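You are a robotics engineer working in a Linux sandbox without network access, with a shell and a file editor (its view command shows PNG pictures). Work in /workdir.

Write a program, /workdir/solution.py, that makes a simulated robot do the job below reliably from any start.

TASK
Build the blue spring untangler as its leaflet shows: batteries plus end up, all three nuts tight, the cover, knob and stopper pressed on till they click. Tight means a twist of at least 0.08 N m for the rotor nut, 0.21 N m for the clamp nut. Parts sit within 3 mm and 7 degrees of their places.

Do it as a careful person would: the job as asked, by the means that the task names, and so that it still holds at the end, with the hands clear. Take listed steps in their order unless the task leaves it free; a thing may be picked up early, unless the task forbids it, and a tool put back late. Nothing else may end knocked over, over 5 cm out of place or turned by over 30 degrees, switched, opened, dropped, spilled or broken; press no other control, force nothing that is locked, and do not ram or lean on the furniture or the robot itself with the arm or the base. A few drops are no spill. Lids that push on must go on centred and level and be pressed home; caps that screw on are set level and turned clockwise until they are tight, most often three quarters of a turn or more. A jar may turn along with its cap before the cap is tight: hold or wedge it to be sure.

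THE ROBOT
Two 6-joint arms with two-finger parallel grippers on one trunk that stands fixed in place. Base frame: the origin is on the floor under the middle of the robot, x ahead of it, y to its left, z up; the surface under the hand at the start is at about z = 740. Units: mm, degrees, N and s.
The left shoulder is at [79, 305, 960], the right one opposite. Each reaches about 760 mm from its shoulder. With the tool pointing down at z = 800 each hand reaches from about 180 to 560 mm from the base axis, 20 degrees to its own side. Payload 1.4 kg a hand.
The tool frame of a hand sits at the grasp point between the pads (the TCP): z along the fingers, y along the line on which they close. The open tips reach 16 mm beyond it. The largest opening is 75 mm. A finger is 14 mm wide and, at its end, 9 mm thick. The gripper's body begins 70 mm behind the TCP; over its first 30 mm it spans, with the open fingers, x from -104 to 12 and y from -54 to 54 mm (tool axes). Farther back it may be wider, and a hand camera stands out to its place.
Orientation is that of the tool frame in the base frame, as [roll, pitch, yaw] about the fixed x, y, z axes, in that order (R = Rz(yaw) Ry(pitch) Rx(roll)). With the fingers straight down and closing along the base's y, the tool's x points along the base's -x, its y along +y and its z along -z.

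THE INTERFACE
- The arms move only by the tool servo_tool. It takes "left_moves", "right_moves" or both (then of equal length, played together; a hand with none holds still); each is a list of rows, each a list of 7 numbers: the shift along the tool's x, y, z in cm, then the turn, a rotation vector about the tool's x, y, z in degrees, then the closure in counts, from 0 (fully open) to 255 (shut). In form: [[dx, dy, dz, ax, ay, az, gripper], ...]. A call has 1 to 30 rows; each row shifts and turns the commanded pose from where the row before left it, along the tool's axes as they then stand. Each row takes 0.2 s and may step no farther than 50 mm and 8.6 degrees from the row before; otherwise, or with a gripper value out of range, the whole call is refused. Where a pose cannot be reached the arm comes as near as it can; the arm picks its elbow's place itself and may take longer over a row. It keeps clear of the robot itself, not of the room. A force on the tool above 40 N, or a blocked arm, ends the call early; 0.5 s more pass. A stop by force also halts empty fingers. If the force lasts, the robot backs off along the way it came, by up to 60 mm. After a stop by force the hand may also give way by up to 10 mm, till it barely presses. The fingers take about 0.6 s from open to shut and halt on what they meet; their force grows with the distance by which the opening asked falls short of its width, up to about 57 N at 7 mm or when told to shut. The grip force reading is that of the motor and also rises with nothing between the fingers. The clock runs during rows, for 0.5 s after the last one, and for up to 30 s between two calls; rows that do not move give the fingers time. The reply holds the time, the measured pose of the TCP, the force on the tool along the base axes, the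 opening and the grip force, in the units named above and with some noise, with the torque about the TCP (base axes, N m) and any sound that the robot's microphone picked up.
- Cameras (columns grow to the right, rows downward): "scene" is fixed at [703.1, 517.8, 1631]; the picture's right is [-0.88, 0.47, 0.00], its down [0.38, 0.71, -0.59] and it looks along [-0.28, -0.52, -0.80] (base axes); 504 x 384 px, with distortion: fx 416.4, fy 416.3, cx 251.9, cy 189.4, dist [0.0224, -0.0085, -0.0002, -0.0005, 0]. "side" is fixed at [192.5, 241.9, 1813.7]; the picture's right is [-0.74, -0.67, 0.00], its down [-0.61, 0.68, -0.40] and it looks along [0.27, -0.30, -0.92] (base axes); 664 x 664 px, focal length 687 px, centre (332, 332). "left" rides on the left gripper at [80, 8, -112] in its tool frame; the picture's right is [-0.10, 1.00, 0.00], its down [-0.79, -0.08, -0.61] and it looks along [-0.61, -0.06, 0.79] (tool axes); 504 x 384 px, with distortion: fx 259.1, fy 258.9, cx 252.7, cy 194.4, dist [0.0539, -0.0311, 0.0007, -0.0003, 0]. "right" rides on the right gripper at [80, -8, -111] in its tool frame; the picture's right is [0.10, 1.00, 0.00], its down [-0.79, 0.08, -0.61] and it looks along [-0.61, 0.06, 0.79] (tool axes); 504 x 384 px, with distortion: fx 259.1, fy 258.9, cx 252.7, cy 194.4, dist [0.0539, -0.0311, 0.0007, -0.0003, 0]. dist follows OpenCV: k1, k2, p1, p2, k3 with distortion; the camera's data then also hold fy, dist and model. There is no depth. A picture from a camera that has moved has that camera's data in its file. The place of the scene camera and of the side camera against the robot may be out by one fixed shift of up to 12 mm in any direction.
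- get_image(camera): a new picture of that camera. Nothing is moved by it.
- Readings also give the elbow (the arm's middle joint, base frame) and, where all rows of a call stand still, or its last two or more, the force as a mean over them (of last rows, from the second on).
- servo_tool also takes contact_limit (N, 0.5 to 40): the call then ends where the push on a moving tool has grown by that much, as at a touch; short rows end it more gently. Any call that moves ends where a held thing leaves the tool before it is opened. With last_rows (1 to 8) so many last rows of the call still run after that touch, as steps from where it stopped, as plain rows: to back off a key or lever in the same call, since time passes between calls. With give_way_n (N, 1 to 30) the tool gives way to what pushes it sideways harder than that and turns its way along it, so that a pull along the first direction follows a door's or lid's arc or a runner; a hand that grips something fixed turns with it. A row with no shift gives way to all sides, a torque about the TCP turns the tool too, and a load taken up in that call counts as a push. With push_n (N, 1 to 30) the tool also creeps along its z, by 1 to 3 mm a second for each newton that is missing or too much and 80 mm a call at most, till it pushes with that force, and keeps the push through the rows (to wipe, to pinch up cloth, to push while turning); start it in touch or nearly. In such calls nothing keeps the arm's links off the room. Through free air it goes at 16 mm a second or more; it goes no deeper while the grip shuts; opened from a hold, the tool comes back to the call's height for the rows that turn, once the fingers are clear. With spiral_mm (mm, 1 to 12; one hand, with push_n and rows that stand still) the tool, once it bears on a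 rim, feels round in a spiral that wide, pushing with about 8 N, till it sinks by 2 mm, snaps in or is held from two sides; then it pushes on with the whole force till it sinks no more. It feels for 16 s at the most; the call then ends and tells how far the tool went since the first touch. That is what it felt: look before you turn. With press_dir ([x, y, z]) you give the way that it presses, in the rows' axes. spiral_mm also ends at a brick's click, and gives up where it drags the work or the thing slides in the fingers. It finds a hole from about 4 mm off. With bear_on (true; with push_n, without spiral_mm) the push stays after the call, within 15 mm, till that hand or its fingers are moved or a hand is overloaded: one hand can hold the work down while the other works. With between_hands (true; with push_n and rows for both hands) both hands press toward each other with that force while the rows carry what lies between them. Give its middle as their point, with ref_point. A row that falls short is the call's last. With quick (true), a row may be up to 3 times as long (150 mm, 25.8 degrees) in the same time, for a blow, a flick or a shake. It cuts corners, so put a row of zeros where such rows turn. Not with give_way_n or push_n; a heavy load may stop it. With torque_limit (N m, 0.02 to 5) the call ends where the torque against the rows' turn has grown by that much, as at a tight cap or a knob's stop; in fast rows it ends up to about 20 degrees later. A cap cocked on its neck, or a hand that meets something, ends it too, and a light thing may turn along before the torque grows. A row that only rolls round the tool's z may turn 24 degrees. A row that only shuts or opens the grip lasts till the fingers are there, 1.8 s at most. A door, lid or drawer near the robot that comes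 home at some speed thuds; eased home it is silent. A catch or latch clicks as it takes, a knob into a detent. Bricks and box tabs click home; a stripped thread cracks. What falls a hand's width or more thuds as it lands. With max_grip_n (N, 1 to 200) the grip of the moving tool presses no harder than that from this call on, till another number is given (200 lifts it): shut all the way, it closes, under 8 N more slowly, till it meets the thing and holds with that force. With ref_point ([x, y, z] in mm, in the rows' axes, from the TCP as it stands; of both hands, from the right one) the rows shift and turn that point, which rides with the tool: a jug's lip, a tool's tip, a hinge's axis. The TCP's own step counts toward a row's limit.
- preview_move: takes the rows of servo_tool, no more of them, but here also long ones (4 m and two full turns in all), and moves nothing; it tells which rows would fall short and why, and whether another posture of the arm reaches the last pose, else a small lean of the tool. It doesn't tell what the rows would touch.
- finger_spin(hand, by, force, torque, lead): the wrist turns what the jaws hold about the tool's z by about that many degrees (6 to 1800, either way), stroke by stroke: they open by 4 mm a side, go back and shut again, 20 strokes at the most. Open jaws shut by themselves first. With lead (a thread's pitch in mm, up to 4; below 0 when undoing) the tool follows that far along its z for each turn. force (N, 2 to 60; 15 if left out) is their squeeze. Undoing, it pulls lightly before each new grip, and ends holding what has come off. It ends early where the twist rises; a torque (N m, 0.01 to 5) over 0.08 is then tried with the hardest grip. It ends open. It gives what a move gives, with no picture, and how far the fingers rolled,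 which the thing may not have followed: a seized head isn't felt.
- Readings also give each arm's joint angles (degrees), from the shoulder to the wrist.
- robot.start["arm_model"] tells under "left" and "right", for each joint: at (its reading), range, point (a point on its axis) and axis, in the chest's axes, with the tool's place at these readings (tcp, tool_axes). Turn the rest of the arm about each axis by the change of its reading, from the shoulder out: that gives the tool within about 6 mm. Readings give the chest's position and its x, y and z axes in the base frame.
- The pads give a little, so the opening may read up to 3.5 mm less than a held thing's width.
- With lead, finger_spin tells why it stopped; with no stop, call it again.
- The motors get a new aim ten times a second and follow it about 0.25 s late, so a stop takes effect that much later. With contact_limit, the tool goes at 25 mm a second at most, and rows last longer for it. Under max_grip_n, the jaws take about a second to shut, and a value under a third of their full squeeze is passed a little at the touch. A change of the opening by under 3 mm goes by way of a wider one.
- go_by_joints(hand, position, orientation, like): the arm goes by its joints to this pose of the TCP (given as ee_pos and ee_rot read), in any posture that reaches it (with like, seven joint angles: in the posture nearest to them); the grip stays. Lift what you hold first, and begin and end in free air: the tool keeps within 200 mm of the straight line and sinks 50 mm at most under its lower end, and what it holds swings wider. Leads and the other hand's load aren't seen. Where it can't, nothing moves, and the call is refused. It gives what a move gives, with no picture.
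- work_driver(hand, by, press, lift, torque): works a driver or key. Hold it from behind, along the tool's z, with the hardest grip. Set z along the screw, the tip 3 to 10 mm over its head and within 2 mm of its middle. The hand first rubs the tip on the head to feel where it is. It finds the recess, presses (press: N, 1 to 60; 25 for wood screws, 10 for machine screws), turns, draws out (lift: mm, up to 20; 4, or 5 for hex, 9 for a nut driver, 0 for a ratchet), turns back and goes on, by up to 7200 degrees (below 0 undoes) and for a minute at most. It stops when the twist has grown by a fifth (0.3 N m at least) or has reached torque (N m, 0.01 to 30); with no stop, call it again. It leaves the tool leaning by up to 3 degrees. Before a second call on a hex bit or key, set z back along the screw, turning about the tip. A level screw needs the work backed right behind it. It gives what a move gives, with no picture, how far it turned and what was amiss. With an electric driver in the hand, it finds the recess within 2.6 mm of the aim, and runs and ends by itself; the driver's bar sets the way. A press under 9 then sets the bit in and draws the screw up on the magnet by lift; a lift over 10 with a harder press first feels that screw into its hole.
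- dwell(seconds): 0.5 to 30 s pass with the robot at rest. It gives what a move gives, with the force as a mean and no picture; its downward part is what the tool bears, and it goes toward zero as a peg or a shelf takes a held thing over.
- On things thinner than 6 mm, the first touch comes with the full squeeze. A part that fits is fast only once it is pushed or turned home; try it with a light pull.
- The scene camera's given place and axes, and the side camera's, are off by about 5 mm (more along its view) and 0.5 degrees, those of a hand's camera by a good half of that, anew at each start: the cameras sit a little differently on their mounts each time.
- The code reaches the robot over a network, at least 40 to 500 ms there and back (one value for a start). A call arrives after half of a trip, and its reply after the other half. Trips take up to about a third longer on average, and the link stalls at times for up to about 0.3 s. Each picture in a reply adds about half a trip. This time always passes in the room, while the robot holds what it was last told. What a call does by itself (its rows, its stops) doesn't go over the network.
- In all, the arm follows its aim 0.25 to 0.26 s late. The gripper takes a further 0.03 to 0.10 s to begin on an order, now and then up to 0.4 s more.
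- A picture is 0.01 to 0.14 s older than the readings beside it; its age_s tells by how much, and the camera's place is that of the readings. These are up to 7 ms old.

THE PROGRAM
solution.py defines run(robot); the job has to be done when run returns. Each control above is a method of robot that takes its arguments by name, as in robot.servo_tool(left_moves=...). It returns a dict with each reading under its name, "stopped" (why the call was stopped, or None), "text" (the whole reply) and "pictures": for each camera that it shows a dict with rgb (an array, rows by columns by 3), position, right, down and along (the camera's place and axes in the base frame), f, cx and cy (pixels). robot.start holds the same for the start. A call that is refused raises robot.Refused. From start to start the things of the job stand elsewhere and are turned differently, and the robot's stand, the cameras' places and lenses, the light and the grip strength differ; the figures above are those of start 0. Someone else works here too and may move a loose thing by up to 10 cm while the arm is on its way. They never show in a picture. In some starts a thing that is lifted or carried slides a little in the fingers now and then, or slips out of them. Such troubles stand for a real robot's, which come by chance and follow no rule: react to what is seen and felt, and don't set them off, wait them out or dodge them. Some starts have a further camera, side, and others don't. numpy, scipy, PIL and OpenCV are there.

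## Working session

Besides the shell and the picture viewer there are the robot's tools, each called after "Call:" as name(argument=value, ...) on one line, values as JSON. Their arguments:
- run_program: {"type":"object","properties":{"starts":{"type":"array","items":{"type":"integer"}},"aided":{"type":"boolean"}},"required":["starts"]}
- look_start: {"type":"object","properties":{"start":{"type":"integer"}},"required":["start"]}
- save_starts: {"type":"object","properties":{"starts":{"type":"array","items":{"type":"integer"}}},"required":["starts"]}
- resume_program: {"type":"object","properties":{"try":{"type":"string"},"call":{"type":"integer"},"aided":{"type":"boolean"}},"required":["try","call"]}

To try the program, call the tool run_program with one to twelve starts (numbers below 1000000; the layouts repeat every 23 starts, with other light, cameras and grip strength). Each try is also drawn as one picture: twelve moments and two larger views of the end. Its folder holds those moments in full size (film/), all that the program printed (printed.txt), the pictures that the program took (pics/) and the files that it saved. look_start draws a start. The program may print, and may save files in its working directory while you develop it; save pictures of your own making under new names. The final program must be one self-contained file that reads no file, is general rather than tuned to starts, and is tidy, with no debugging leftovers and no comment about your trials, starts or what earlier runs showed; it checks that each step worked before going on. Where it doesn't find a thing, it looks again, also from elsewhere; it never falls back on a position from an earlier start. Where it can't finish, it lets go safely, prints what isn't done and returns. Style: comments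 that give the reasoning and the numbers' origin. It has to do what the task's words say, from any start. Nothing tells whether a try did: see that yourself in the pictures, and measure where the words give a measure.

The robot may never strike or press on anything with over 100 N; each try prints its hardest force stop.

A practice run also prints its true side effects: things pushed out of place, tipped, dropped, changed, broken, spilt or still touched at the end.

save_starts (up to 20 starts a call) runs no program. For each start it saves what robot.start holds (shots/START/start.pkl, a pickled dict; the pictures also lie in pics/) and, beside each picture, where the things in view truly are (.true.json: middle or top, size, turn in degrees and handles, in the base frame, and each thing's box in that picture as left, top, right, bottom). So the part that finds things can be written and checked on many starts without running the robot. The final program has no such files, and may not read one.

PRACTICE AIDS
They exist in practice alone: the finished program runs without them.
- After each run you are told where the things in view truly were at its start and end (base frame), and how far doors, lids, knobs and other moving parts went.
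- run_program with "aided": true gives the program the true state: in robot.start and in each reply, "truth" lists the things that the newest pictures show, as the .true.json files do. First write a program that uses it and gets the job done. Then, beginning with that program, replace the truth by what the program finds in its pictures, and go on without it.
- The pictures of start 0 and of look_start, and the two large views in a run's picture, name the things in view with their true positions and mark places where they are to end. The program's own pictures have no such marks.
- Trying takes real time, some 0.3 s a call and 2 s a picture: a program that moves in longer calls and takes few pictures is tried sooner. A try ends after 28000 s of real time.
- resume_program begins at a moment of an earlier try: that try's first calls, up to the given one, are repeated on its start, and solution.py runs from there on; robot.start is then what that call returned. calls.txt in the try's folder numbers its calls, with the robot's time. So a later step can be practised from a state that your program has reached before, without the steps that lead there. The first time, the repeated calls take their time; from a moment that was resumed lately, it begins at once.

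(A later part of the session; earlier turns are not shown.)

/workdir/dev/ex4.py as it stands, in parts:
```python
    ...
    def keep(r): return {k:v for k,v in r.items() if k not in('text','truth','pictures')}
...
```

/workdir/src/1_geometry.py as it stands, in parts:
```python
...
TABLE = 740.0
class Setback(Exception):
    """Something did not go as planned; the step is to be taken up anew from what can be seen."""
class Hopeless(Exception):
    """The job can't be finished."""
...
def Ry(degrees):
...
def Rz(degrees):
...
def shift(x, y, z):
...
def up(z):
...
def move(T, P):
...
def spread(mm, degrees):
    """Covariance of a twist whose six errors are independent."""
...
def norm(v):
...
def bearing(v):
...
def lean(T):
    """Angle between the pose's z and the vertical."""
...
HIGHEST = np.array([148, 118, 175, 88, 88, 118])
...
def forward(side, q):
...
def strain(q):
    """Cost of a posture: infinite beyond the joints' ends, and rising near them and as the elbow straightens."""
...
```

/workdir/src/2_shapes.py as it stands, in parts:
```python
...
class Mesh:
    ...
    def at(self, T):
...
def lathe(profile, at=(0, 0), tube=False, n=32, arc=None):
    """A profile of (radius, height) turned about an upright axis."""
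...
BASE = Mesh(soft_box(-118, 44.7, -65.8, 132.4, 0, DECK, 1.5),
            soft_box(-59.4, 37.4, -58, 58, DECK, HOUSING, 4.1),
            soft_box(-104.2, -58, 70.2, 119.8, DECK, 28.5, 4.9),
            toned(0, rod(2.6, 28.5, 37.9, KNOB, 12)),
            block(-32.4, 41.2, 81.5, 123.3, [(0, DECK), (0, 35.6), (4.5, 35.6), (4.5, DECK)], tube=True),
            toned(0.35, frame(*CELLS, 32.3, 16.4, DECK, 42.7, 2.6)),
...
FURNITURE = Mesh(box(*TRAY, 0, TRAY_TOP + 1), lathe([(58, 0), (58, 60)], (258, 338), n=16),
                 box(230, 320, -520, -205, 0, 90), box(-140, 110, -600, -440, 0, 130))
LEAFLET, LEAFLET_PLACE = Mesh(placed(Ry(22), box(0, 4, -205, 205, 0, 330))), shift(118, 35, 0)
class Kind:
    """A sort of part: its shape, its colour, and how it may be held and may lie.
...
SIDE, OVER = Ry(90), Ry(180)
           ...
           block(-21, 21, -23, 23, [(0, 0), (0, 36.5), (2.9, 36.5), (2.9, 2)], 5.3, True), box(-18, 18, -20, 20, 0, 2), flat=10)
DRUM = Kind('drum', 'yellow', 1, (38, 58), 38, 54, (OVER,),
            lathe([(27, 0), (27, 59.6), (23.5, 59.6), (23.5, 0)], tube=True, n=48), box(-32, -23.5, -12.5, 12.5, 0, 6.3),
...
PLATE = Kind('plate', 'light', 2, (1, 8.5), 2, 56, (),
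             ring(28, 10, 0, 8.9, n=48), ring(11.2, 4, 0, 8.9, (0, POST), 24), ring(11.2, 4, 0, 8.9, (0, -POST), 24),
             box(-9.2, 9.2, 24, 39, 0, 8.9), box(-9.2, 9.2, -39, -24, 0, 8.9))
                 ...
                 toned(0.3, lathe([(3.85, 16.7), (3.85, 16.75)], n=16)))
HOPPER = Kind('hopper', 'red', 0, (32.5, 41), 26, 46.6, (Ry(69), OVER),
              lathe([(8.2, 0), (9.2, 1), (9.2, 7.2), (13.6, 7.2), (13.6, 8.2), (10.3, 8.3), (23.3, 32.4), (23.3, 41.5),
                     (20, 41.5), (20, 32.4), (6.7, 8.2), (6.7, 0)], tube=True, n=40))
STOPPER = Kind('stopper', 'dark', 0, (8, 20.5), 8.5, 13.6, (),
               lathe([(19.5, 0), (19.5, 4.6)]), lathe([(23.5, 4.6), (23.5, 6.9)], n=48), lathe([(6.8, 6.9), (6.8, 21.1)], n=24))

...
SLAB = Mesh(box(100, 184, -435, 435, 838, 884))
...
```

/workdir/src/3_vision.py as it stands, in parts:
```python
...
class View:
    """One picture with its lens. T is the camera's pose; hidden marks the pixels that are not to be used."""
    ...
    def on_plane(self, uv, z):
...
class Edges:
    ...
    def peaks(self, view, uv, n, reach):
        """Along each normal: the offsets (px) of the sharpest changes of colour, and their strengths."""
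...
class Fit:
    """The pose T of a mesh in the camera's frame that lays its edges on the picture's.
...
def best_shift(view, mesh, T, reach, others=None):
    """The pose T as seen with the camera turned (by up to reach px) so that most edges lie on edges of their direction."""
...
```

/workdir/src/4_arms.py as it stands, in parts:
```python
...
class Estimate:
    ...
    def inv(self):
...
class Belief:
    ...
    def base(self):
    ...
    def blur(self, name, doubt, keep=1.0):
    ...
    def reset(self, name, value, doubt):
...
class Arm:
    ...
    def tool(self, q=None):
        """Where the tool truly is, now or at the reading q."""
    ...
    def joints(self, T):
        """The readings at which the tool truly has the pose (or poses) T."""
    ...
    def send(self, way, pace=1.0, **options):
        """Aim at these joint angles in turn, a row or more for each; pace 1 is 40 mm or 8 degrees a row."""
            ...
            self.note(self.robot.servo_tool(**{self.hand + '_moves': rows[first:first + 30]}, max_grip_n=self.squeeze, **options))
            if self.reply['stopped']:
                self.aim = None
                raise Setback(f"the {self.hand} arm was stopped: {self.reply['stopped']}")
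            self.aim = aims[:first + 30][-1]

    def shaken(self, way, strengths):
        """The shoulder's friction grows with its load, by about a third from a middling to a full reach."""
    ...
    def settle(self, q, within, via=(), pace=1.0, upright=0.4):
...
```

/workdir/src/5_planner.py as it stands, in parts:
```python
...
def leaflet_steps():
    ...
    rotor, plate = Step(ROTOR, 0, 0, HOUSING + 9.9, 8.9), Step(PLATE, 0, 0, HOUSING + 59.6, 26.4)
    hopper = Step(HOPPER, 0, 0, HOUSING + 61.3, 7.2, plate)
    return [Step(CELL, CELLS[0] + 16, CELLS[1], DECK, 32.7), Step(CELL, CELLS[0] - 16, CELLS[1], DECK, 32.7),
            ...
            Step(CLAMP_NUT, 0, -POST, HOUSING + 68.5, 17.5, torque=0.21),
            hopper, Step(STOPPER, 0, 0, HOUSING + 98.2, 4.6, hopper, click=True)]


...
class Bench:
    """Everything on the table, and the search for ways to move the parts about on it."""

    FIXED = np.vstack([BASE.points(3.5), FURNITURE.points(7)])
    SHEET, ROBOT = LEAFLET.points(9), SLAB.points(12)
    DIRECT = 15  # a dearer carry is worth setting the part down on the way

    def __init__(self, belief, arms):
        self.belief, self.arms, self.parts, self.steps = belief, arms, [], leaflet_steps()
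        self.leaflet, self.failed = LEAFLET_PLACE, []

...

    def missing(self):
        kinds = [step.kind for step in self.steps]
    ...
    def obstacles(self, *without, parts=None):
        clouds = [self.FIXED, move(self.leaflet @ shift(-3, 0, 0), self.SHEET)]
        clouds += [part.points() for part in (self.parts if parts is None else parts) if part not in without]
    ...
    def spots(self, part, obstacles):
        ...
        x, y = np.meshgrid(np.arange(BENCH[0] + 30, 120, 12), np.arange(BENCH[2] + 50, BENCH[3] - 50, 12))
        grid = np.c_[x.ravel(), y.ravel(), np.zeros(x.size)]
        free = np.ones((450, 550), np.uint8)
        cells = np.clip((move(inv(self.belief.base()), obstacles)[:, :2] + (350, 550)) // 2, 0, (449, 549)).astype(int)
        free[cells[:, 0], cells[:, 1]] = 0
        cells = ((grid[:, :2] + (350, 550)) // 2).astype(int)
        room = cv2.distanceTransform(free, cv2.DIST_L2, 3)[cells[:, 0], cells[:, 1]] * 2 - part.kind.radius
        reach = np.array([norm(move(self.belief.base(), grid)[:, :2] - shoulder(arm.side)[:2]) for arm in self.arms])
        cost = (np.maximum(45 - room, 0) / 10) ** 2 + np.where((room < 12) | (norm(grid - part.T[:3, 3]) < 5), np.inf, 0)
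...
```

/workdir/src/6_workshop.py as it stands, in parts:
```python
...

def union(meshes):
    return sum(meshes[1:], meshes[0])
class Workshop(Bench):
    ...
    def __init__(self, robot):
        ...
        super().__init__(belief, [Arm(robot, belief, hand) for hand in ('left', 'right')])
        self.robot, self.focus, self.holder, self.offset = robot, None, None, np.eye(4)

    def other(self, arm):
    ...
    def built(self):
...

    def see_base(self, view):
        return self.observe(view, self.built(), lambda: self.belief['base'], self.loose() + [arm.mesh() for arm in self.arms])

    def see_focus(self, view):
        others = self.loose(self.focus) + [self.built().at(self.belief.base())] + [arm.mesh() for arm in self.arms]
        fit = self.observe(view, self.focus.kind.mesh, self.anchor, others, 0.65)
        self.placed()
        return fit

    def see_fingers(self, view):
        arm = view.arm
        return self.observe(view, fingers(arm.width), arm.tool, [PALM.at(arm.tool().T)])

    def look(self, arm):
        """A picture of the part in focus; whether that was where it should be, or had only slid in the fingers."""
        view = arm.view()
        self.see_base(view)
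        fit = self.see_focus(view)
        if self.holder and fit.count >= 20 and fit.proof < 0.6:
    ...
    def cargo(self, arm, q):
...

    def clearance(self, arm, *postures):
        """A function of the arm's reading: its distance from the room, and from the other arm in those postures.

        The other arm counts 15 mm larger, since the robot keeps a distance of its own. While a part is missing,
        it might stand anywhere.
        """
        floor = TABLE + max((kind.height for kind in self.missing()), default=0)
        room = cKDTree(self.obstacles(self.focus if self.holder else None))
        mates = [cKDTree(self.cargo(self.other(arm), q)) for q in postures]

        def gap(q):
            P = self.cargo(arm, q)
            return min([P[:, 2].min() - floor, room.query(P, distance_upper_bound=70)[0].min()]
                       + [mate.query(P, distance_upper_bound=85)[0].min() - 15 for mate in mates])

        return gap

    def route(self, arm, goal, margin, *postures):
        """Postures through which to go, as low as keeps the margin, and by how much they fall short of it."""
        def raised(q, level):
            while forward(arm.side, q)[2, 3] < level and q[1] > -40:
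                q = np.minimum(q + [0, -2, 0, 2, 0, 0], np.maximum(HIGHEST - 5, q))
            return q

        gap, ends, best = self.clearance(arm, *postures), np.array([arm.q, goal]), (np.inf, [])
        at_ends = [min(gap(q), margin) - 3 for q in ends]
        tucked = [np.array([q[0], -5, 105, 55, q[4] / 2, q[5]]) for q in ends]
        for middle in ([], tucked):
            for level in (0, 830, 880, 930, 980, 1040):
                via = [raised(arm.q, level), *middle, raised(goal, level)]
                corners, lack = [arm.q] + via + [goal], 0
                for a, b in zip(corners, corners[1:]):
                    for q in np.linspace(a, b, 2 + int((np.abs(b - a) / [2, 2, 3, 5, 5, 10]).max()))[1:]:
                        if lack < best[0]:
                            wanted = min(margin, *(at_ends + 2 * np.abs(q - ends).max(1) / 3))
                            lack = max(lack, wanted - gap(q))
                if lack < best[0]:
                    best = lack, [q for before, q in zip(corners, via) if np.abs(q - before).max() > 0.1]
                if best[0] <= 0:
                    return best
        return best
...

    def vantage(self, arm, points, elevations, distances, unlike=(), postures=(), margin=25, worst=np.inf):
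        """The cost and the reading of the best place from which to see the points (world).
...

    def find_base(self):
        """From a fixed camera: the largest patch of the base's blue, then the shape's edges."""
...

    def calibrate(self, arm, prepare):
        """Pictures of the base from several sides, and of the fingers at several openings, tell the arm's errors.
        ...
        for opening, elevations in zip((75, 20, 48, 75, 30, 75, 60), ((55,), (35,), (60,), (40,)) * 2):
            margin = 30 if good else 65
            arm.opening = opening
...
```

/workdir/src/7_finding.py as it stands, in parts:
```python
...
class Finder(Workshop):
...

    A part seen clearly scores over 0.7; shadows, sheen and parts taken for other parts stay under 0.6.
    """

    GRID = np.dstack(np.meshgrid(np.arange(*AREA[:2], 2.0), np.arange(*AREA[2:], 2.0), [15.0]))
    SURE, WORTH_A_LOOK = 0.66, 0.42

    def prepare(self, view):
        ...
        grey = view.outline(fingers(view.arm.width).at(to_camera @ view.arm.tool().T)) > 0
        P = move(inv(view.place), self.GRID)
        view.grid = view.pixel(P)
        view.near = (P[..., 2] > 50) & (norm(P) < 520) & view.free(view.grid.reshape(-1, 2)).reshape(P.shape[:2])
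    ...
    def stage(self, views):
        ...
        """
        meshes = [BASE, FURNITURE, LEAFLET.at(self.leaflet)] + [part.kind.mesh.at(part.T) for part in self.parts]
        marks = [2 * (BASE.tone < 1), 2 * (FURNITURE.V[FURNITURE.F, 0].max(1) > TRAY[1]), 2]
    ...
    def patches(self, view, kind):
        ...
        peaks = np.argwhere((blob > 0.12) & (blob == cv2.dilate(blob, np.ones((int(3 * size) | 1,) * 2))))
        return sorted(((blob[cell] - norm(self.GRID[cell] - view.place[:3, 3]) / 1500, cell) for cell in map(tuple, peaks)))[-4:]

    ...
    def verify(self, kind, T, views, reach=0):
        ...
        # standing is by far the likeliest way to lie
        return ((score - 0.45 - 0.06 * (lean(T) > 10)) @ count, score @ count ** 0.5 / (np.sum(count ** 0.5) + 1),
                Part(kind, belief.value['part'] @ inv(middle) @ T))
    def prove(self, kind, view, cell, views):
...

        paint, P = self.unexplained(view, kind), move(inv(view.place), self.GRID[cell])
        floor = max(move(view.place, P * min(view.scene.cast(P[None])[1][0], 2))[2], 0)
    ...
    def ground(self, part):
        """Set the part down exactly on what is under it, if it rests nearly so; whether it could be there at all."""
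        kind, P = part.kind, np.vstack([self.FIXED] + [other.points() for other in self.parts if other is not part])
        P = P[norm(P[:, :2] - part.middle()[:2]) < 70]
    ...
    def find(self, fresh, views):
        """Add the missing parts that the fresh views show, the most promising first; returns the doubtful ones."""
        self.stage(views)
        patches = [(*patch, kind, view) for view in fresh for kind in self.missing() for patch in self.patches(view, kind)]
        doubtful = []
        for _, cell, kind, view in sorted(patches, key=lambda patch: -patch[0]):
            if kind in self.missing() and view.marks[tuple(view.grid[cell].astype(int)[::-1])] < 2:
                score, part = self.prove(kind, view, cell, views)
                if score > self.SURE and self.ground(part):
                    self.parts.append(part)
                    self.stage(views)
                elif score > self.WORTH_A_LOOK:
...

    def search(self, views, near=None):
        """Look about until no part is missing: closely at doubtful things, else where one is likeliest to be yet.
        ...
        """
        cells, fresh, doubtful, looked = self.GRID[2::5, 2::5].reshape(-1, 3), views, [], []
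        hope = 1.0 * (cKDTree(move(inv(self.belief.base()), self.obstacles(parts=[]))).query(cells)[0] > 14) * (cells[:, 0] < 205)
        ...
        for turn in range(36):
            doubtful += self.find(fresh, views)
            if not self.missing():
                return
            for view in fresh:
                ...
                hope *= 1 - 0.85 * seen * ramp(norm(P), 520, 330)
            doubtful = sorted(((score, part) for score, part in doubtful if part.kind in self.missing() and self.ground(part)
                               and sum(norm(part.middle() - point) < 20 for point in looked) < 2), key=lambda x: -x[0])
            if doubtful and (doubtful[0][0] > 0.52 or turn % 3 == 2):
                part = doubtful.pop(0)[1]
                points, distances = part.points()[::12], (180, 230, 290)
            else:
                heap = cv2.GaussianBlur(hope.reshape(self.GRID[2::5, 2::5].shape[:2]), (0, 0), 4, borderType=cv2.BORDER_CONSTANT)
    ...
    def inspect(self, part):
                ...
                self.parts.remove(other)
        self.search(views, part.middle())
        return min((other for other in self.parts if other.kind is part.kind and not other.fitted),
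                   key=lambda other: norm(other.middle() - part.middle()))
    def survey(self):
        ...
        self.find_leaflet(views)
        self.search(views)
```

View /workdir/v/a.png

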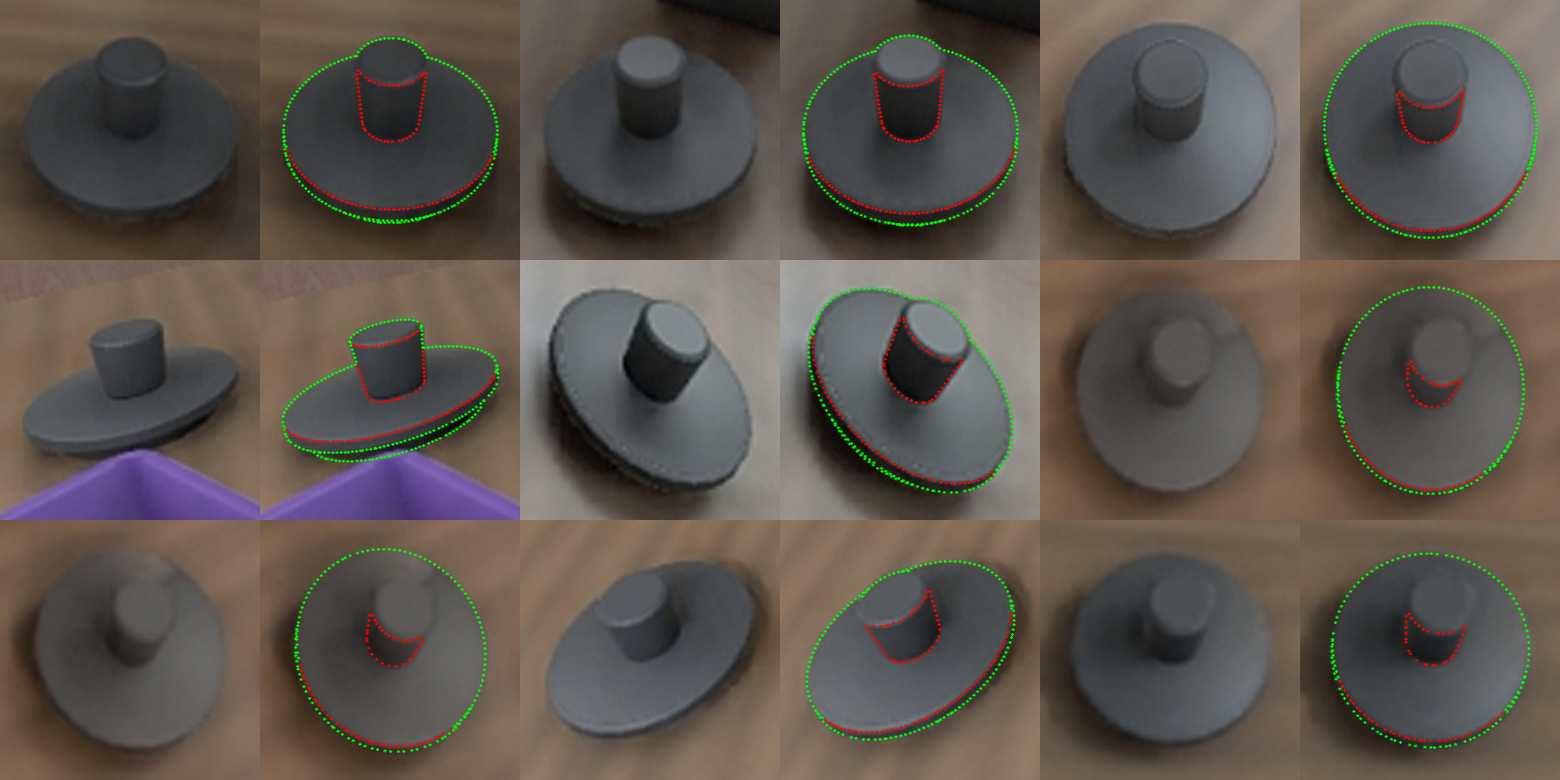

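```bash
cd /workdir && cp -r src /tmp/src_012 && python3 - <<'E'
import re
def sub(path, old, new, n=1):
    s=open(path).read(); assert s.count(old)>=1, (path, old); open(path,'w').write(s.replace(old,new) if n==0 else s.replace(old,new,n))
p='src/2_shapes.py'
sub(p,"""HOPPER = Kind('hopper', 'red', 0, (32.5, 41), 26, 46.6, (Ry(69), OVER),
              lathe([(8.2, 0), (9.2, 1), (9.2, 7.2), (13.6, 7.2), (13.6, 8.2), (10.3, 8.3), (23.3, 32.4), (23.3, 41.5),
                     (20, 41.5), (20, 32.4), (6.7, 8.2), (6.7, 0)], tube=True, n=40))
STOPPER = Kind('stopper', 'dark', 0, (8, 20.5), 8.5, 13.6, (),
               lathe([(19.5, 0), (19.5, 4.6)]), lathe([(23.5, 4.6), (23.5, 6.9)], n=48), lathe([(6.8, 6.9), (6.8, 21.1)], n=24))""",
"""HOPPER = Kind('hopper', 'red', 0, (32.5, 41.5), 26, 46.7, (Ry(68), OVER),
              lathe([(8.6, 0), (9.5, 1), (9.5, 7.8), (13.4, 7.8), (13.4, 12), (12.4, 12), (23.35, 32), (23.35, 42),
                     (20.2, 42), (20.2, 32), (6.6, 12), (6.6, 0)], tube=True, n=40))
STOPPER = Kind('stopper', 'dark', 0, (14, 25), 11, 14.8, (),
               lathe([(19.6, 0), (19.6, 6)]), lathe([(23.5, 6), (23.5, 9)], n=48), lathe([(6.4, 9), (7.6, 25.3)], n=24))""")
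sub(p,"DRUM = Kind('drum', 'yellow', 1, (38, 58), 38, 54, (OVER,),","DRUM = Kind('drum', 'yellow', 1, (38, 58), 38, 54, (),")
p='src/5_planner.py'
sub(p,"HOUSING + 61.3, 7.2, plate","HOUSING + 60.7, 7.8, plate")
sub(p,"HOUSING + 98.2, 4.6, hopper","HOUSING + 96.7, 6, hopper")
sub(p,"""    FIXED = np.vstack([BASE.points(3.5), FURNITURE.points(7)])
    SHEET, ROBOT = LEAFLET.points(9), SLAB.points(12)
""","""    HULL, STORES, SHEET, ROBOT = BASE.points(3.5), FURNITURE.points(7), LEAFLET.points(9), SLAB.points(12)
""")
sub(p,'''    """Everything on the table, and the search for ways to move the parts about on it."""
''','''    """Everything on the table, and the search for ways to move the parts about on it.

    All is kept in the frame of the untangler's base. That is loose; room is where this frame lay at first.
    """
''')
sub(p,"self.leaflet, self.failed = LEAFLET_PLACE, []","self.room, self.leaflet, self.failed = np.eye(4), LEAFLET_PLACE, []")
sub(p,"""        clouds = [self.FIXED, move(self.leaflet @ shift(-3, 0, 0), self.SHEET)]""","""        clouds = [self.HULL, move(self.room, self.STORES), move(self.leaflet @ shift(-3, 0, 0), self.SHEET)]""")
sub(p,"""    def missing(self):""",'''    def rebase(self, before):
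        """The base has left the pose before; what is not fixed to it has stayed where it was."""
        back = inv(self.belief.base()) @ before
        self.room, self.leaflet = back @ self.room, back @ self.leaflet
        for part in self.parts:
            part.T = part.T if part.fitted else back @ part.T

    def missing(self):''')
sub(p,"""        grid = np.c_[x.ravel(), y.ravel(), np.zeros(x.size)]
        free = np.ones((450, 550), np.uint8)
        cells = np.clip((move(inv(self.belief.base()), obstacles)[:, :2] + (350, 550)) // 2, 0, (449, 549)).astype(int)
        free[cells[:, 0], cells[:, 1]] = 0
        cells = ((grid[:, :2] + (350, 550)) // 2).astype(int)
        room = cv2.distanceTransform(free, cv2.DIST_L2, 3)[cells[:, 0], cells[:, 1]] * 2 - part.kind.radius
""","""        grid = move(self.room, np.c_[x.ravel(), y.ravel(), np.zeros(x.size)])
        room = cKDTree(obstacles[:, :2]).query(move(self.belief.base(), grid)[:, :2])[0] - part.kind.radius
""")
p='src/4_arms.py'
sub(p,"""            if self.reply['stopped']:
                self.aim = None
                raise Setback(f"the {self.hand} arm was stopped: {self.reply['stopped']}")
""","""            trouble = self.reply['stopped'] or 'would meet' in self.reply['text'] and 'it would meet the robot'
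            if trouble:
                self.aim = None
                raise Setback(f'the {self.hand} arm was stopped: {trouble}')
""")
p='src/6_workshop.py'
s=open(p).read()
a=s.index("    def clearance(self"); b=s.index("    def vantage(self")
s=s[:a]+'''    def clearance(self, arm, *postures):
        """A function of the arm's reading: its distance from the room, and from the other arm in those postures.

        The other arm counts 35 mm larger, since the robot keeps a distance of its own. While a part is missing,
        it might stand anywhere.
        """
        floor = TABLE + max((kind.height for kind in self.missing()), default=0)
        room = cKDTree(self.obstacles(self.focus if self.holder else None))
        mates = [cKDTree(self.cargo(self.other(arm), q)) for q in postures]

        def gap(q):
            P = self.cargo(arm, q)
            return min([P[:, 2].min() - floor, room.query(P, distance_upper_bound=70)[0].min()]
                       + [mate.query(P, distance_upper_bound=105)[0].min() - 35 for mate in mates])

        return gap

    def way_up(self, arm, q, margin=MARGIN):
        """Readings from q straight up until the hand is that far from all things, or as far as the arm reaches."""
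        gap, T, way = self.clearance(arm), arm.tool(q).T, [q]
        for higher in arm.joints(np.array([up(z) @ T for z in range(10, 200, 10)])):
            if gap(way[-1]) >= margin or np.isinf(strain(higher)):
                break
            way.append(higher)
        return way

    def route(self, arm, start, goal, margin):
        """Postures through which to go, as low as keeps the margin, and the share of the margin that they keep.

        Where an end has less room than that, the way need only gain room as it leaves it.
        """
        def raised(q, level):
            while forward(arm.side, q)[2, 3] < level and q[1] > -40:
                q = np.minimum(q + [0, -2, 0, 2, 0, 0], np.maximum(HIGHEST - 5, q))
            return q

        gap, ends, best = self.clearance(arm, self.other(arm).q), np.array([start, goal]), (-np.inf, [])
        at_ends = np.array([np.clip(gap(q), 3, margin) * 0.9 for q in ends])
        tucked = [np.array([q[0], -5, 105, 55, q[4] / 2, q[5]]) for q in ends]
        for middle in ([], tucked):
            for level in (0, 830, 880, 930, 980, 1040):
                via = [raised(start, level), *middle, raised(goal, level)]
                corners, kept = [start] + via + [goal], 1
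                for a, b in zip(corners, corners[1:]):
                    for q in np.linspace(a, b, 2 + int((np.abs(b - a) / [1.5, 1.5, 2.5, 4, 4, 8]).max()))[1:-1]:
                        if kept > best[0]:
                            kept = min(kept, gap(q) / min(margin, *(at_ends + 2 * np.abs(q - ends).max(1))))
                if kept > best[0]:
                    best = kept, [q for before, q in zip(corners, via) if min(norm(q - before), norm(q - goal)) > 0.1]
                if best[0] >= 1:
                    return best
        return best

    def travel(self, arm, goal, then=None, margin=MARGIN, within=None):
        """Go to the reading goal, first straight up out of any tight place, and with a pause at each corner.

        The other arm makes room if it is in the way, there or at the reading then.
        """
        if not np.isfinite(goal).all():
            raise Setback('out of reach')
        mate, out = self.other(arm), self.way_up(arm, arm.q, margin)
        near = cKDTree(mate.points())
        crowded = min(near.query(self.cargo(arm, q))[0].min() for q in (goal, goal if then is None else then)) < 60
        kept, via = (0, []) if crowded else self.route(arm, out[-1], goal, margin)
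        if kept < 0.9 and mate is not self.holder and np.abs(mate.q - self.parking(mate)).max() > 5:
            self.park(mate)
            kept, via = self.route(arm, out[-1], goal, margin)
        if kept < 0.6:
            raise Setback('no free way')
        way = arm.shaken([q + arm.sag for q in out], [0] + [1.4] * len(out))[1:]
        way += [q for corner in out[1:][-1:] + via for q in (corner, corner)]
        pace = 0.75 if arm is self.holder else 1.0
        if within:
            arm.settle(goal, within, way, pace)
        else:
            arm.send(way + [goal, goal], pace)

    def come_over(self, arm, T, height=RISE):
        """Go to at least this height over the tool pose T, and higher until there is room all round; returns how high."""
        if not np.isfinite(arm.joints(up(height) @ T)).all():
            raise Setback('out of reach')
        way = self.way_up(arm, arm.joints(up(height) @ T))
        self.travel(arm, way[-1], arm.joints(T), within=4)
        return height + 10 * (len(way) - 1)

    @staticmethod
    def parking(arm):
        return np.array([45 * arm.side, -10, 100, 60, 0, 0])

    def park(self, arm):
        out, goal = self.way_up(arm, arm.q), self.parking(arm)
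        via = self.route(arm, out[-1], goal, MARGIN)[1]
        arm.send(arm.shaken(out, [1.4] * len(out))[1:] + [q for corner in out[-1:] + via for q in (corner, corner)] + [goal])

'''+s[b:]
a=s.index("    def find_base(self"); b=s.index("    def calibrate(self")
s=s[:a]+'''    def spot_base(self, picture):
        """The base's pose from a fixed camera, or None: the largest patches of its blue, then the shape's edges."""
        view, fits = View(picture), []
        hue, saturation, _ = cv2.split(cv2.cvtColor(view.rgb, cv2.COLOR_RGB2HSV))
        blue = cv2.morphologyEx(((hue > 95) & (hue < 112) & (saturation > 70)).astype(np.uint8), cv2.MORPH_OPEN, np.ones((5, 5)))
        _, _, stats, centres = cv2.connectedComponentsWithStats(blue)
        mesh = self.built()
        for k in 1 + np.argsort(-stats[1:, 4])[:2]:
            for yaw in (0, -10, 10, -20, 20, -30, 30):
                middle = view.on_plane(centres[k], TABLE + 30)[0]
                T = inv(view.T) @ shift(*middle[:2], TABLE) @ Rz(yaw) @ shift(33, -28, 0)
                fits.append(Fit(view, mesh, T, spread((30, 30, 5), (0.5, 0.5, 8)), None,
                                best_shift(view, mesh, T, 12), (2, 1.2, 1, 0.7), 2.0))
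        fit = max(fits, key=lambda fit: fit.proof, default=None)
        if fit and fit.share > 0.52:
            T = view.T @ fit.T
            return shift(*T[:2, 3], TABLE) @ Rz(bearing(T[:, 0]))
        return None

    def find_base(self):
        """To within 15 mm, which is how well the fixed cameras' places are known; if need be with the arms drawn back."""
        pictures = self.robot.start['pictures']
        T = self.spot_base(pictures['scene'])
        for arm in self.arms if T is None else ():
            arm.send([np.array([arm.q[0], -10, 100, 60, 0, 0]), self.parking(arm)])
        for camera in ('scene', 'side'):
            if T is None and camera in pictures:
                T = self.spot_base(self.robot.get_image(camera=camera)['pictures'][camera])
        if T is None:
            raise Hopeless('the base is not to be seen')
        self.belief.reset('base', T, spread((15, 15, 0), (0, 0, 2)))

'''+s[b:]
s=s.replace('''def union(meshes):''','''MARGIN = 30.0  # kept in free air, where an arm trails its aim and sags by up to a centimetre


def union(meshes):''')
s=s.replace('''        self.robot, self.focus, self.holder, self.offset = robot, None, None, np.eye(4)
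''','''        self.robot, self.focus, self.holder, self.offset, self.surveyed = robot, None, None, np.eye(4), False
''')
s=s.replace('''    def see_base(self, view):
        return self.observe(view, self.built(), lambda: self.belief['base'], self.loose() + [arm.mesh() for arm in self.arms])
''','''    def see_base(self, view):
        """Where the base does not fit, it may have slid; that is believed only if it then fits much better."""
        def observe(least):
            return self.observe(view, self.built(), lambda: self.belief['base'], others, least)

        before, others = self.belief.base(), self.loose() + [arm.mesh() for arm in self.arms]
        fit = observe(0.45 if self.surveyed else 0.5)
        if self.surveyed and not fit.good and fit.count > 200:
            known = self.belief.P.copy()
            self.belief.blur('base', spread((6, 6, 0), (0, 0, 3)))
            fit = observe(max(fit.share + 0.12, 0.5))
            self.belief.P = self.belief.P if fit.good else known
        if self.surveyed:
            self.rebase(before)
        return fit
''')
s=s.replace("        view = arm.view()\n        self.see_base(view)\n        fit = self.see_focus(view)","        view = arm.view()\n        self.base_seen = self.see_base(view).good\n        fit = self.see_focus(view)")
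s=s.replace("            margin = 30 if good else 65","            margin = MARGIN if good else 65")
s=s.replace("unlike=(), postures=(), margin=25, worst","unlike=(), postures=(), margin=MARGIN, worst")
open(p,'w').write(s)

p='src/7_finding.py'
sub(p,"""    A part seen clearly scores over 0.7; shadows, sheen and parts taken for other parts stay under 0.6.
""","""    A part seen clearly scores over 0.7 and one in poor light over 0.55; shadows, sheen and parts taken for
    other parts mostly stay under 0.55. So a middling score counts only once no better has turned up.
""")
sub(p,"    SURE, WORTH_A_LOOK = 0.66, 0.42\n","""    SURE, LIKELY, WORTH_A_LOOK = 0.66, 0.53, 0.42

    def grid(self):
        return move(self.room, self.GRID)
""")
sub(p,"P = move(inv(view.place), self.GRID)\n","P = move(inv(view.place), self.grid())\n")
sub(p,"meshes = [BASE, FURNITURE, LEAFLET.at(self.leaflet)]","meshes = [BASE, FURNITURE.at(self.room), LEAFLET.at(self.leaflet)]")
sub(p,"""        return sorted(((blob[cell] - norm(self.GRID[cell] - view.place[:3, 3]) / 1500, cell) for cell in map(tuple, peaks)))[-4:]""",
"""        far = norm(self.GRID[tuple(peaks.T)] - move(inv(self.room), view.place[:3, 3]))
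        return sorted(zip(blob[tuple(peaks.T)] - far / 1500, map(tuple, peaks)))[-4:]""")
sub(p,"move(inv(view.place), self.GRID[cell])","move(inv(view.place) @ self.room, self.GRID[cell])")
sub(p,"(score - 0.45 - 0.06 * (lean(T) > 10)) @ count","(score - 0.45 - 0.06 * (lean(T) > 10) - 0.06 * (lean(T) > 150)) @ count")
sub(p,"np.vstack([self.FIXED] + [other.points()","np.vstack([self.HULL, move(self.room, self.STORES)] + [other.points()")
sub(p,'''        """Add the missing parts that the fresh views show, the most promising first; returns the doubtful ones."""''',
'''        """Add the missing parts that the fresh views show; returns the doubtful ones.

        The plate comes first, since others may stand on it, and then the most promising.
        """''')
sub(p,"sorted(patches, key=lambda patch: -patch[0])","sorted(patches, key=lambda patch: -patch[0] - (patch[2] is PLATE))")
sub(p,"""    def search(self, views, near=None):""","""    def accept(self, doubtful, least):
        for score, part in sorted(doubtful, key=lambda trial: -trial[0]):
            if score > least and part.kind in self.missing() and self.ground(part):
                self.parts.append(part)

    def search(self, views, near=None):""")
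sub(p,"cells, fresh, doubtful, looked = self.GRID[2::5, 2::5].reshape(-1, 3), views, [], []","cells, fresh, doubtful, looked = self.grid()[2::5, 2::5].reshape(-1, 3), views, [], []")
sub(p,"""            doubtful += self.find(fresh, views)
            if not self.missing():""","""            doubtful += self.find(fresh, views)
            self.accept(doubtful, max(self.SURE - 0.013 * turn, self.LIKELY))
            if not self.missing():""")
sub(p,"""            doubtful = sorted(((score, part) for score, part in doubtful if part.kind in self.missing() and self.ground(part)
                               and sum(norm(part.middle() - point) < 20 for point in looked) < 2), key=lambda x: -x[0])
            if doubtful and (doubtful[0][0] > 0.52 or turn % 3 == 2):
                part = doubtful.pop(0)[1]
                points, distances = part.points()[::12], (180, 230, 290)
""","""            score, part = max(((score, part) for score, part in doubtful if part.kind in self.missing() and self.ground(part)
                               and sum(norm(part.middle() - point) < 20 for point in looked) < 2),
                              key=lambda trial: trial[0], default=(0, None))
            if part and (score > self.LIKELY or turn % 3 == 2):
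                points, distances = part.points()[::12], (180, 230, 290)
""")
sub(p,"""        self.search(views, part.middle())
        return min(""","""        self.stage(views)
        again = self.verify(part.kind, part.T, views, 6)[1:]
        if again[0] > self.LIKELY and lean(part.T) > 10 and not self.ground(copy.copy(again[1])):
            again = 0, part
        self.accept([trial for trial in self.find(views, views) + [again] if norm(trial[1].middle() - part.middle()) < 12],
                    self.LIKELY)
        if self.missing():
            self.search(views, part.middle())
        return min(""")
sub(p,"""        if again[0] > self.LIKELY and lean(part.T) > 10 and not self.ground(copy.copy(again[1])):
            again = 0, part
""","")
sub(p,"""        self.search(views)""","""        self.search(views)
        self.surveyed = True""")
E
grep -n "FIXED\|self.GRID" src/*.py | cut -c1-160
```

```text
src/7_finding.py:50:        return move(self.room, self.GRID)
src/7_finding.py:100:        far = norm(self.GRID[tuple(peaks.T)] - move(inv(self.room), view.place[:3, 3]))
src/7_finding.py:163:        paint, P = self.unexplained(view, kind), move(inv(view.place) @ self.room, self.GRID[cell])
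src/7_finding.py:263:                heap = cv2.GaussianBlur(hope.reshape(self.GRID[2::5, 2::5].shape[:2]), (0, 0), 4, borderType=cv2.BORDER_CONSTANT)
```

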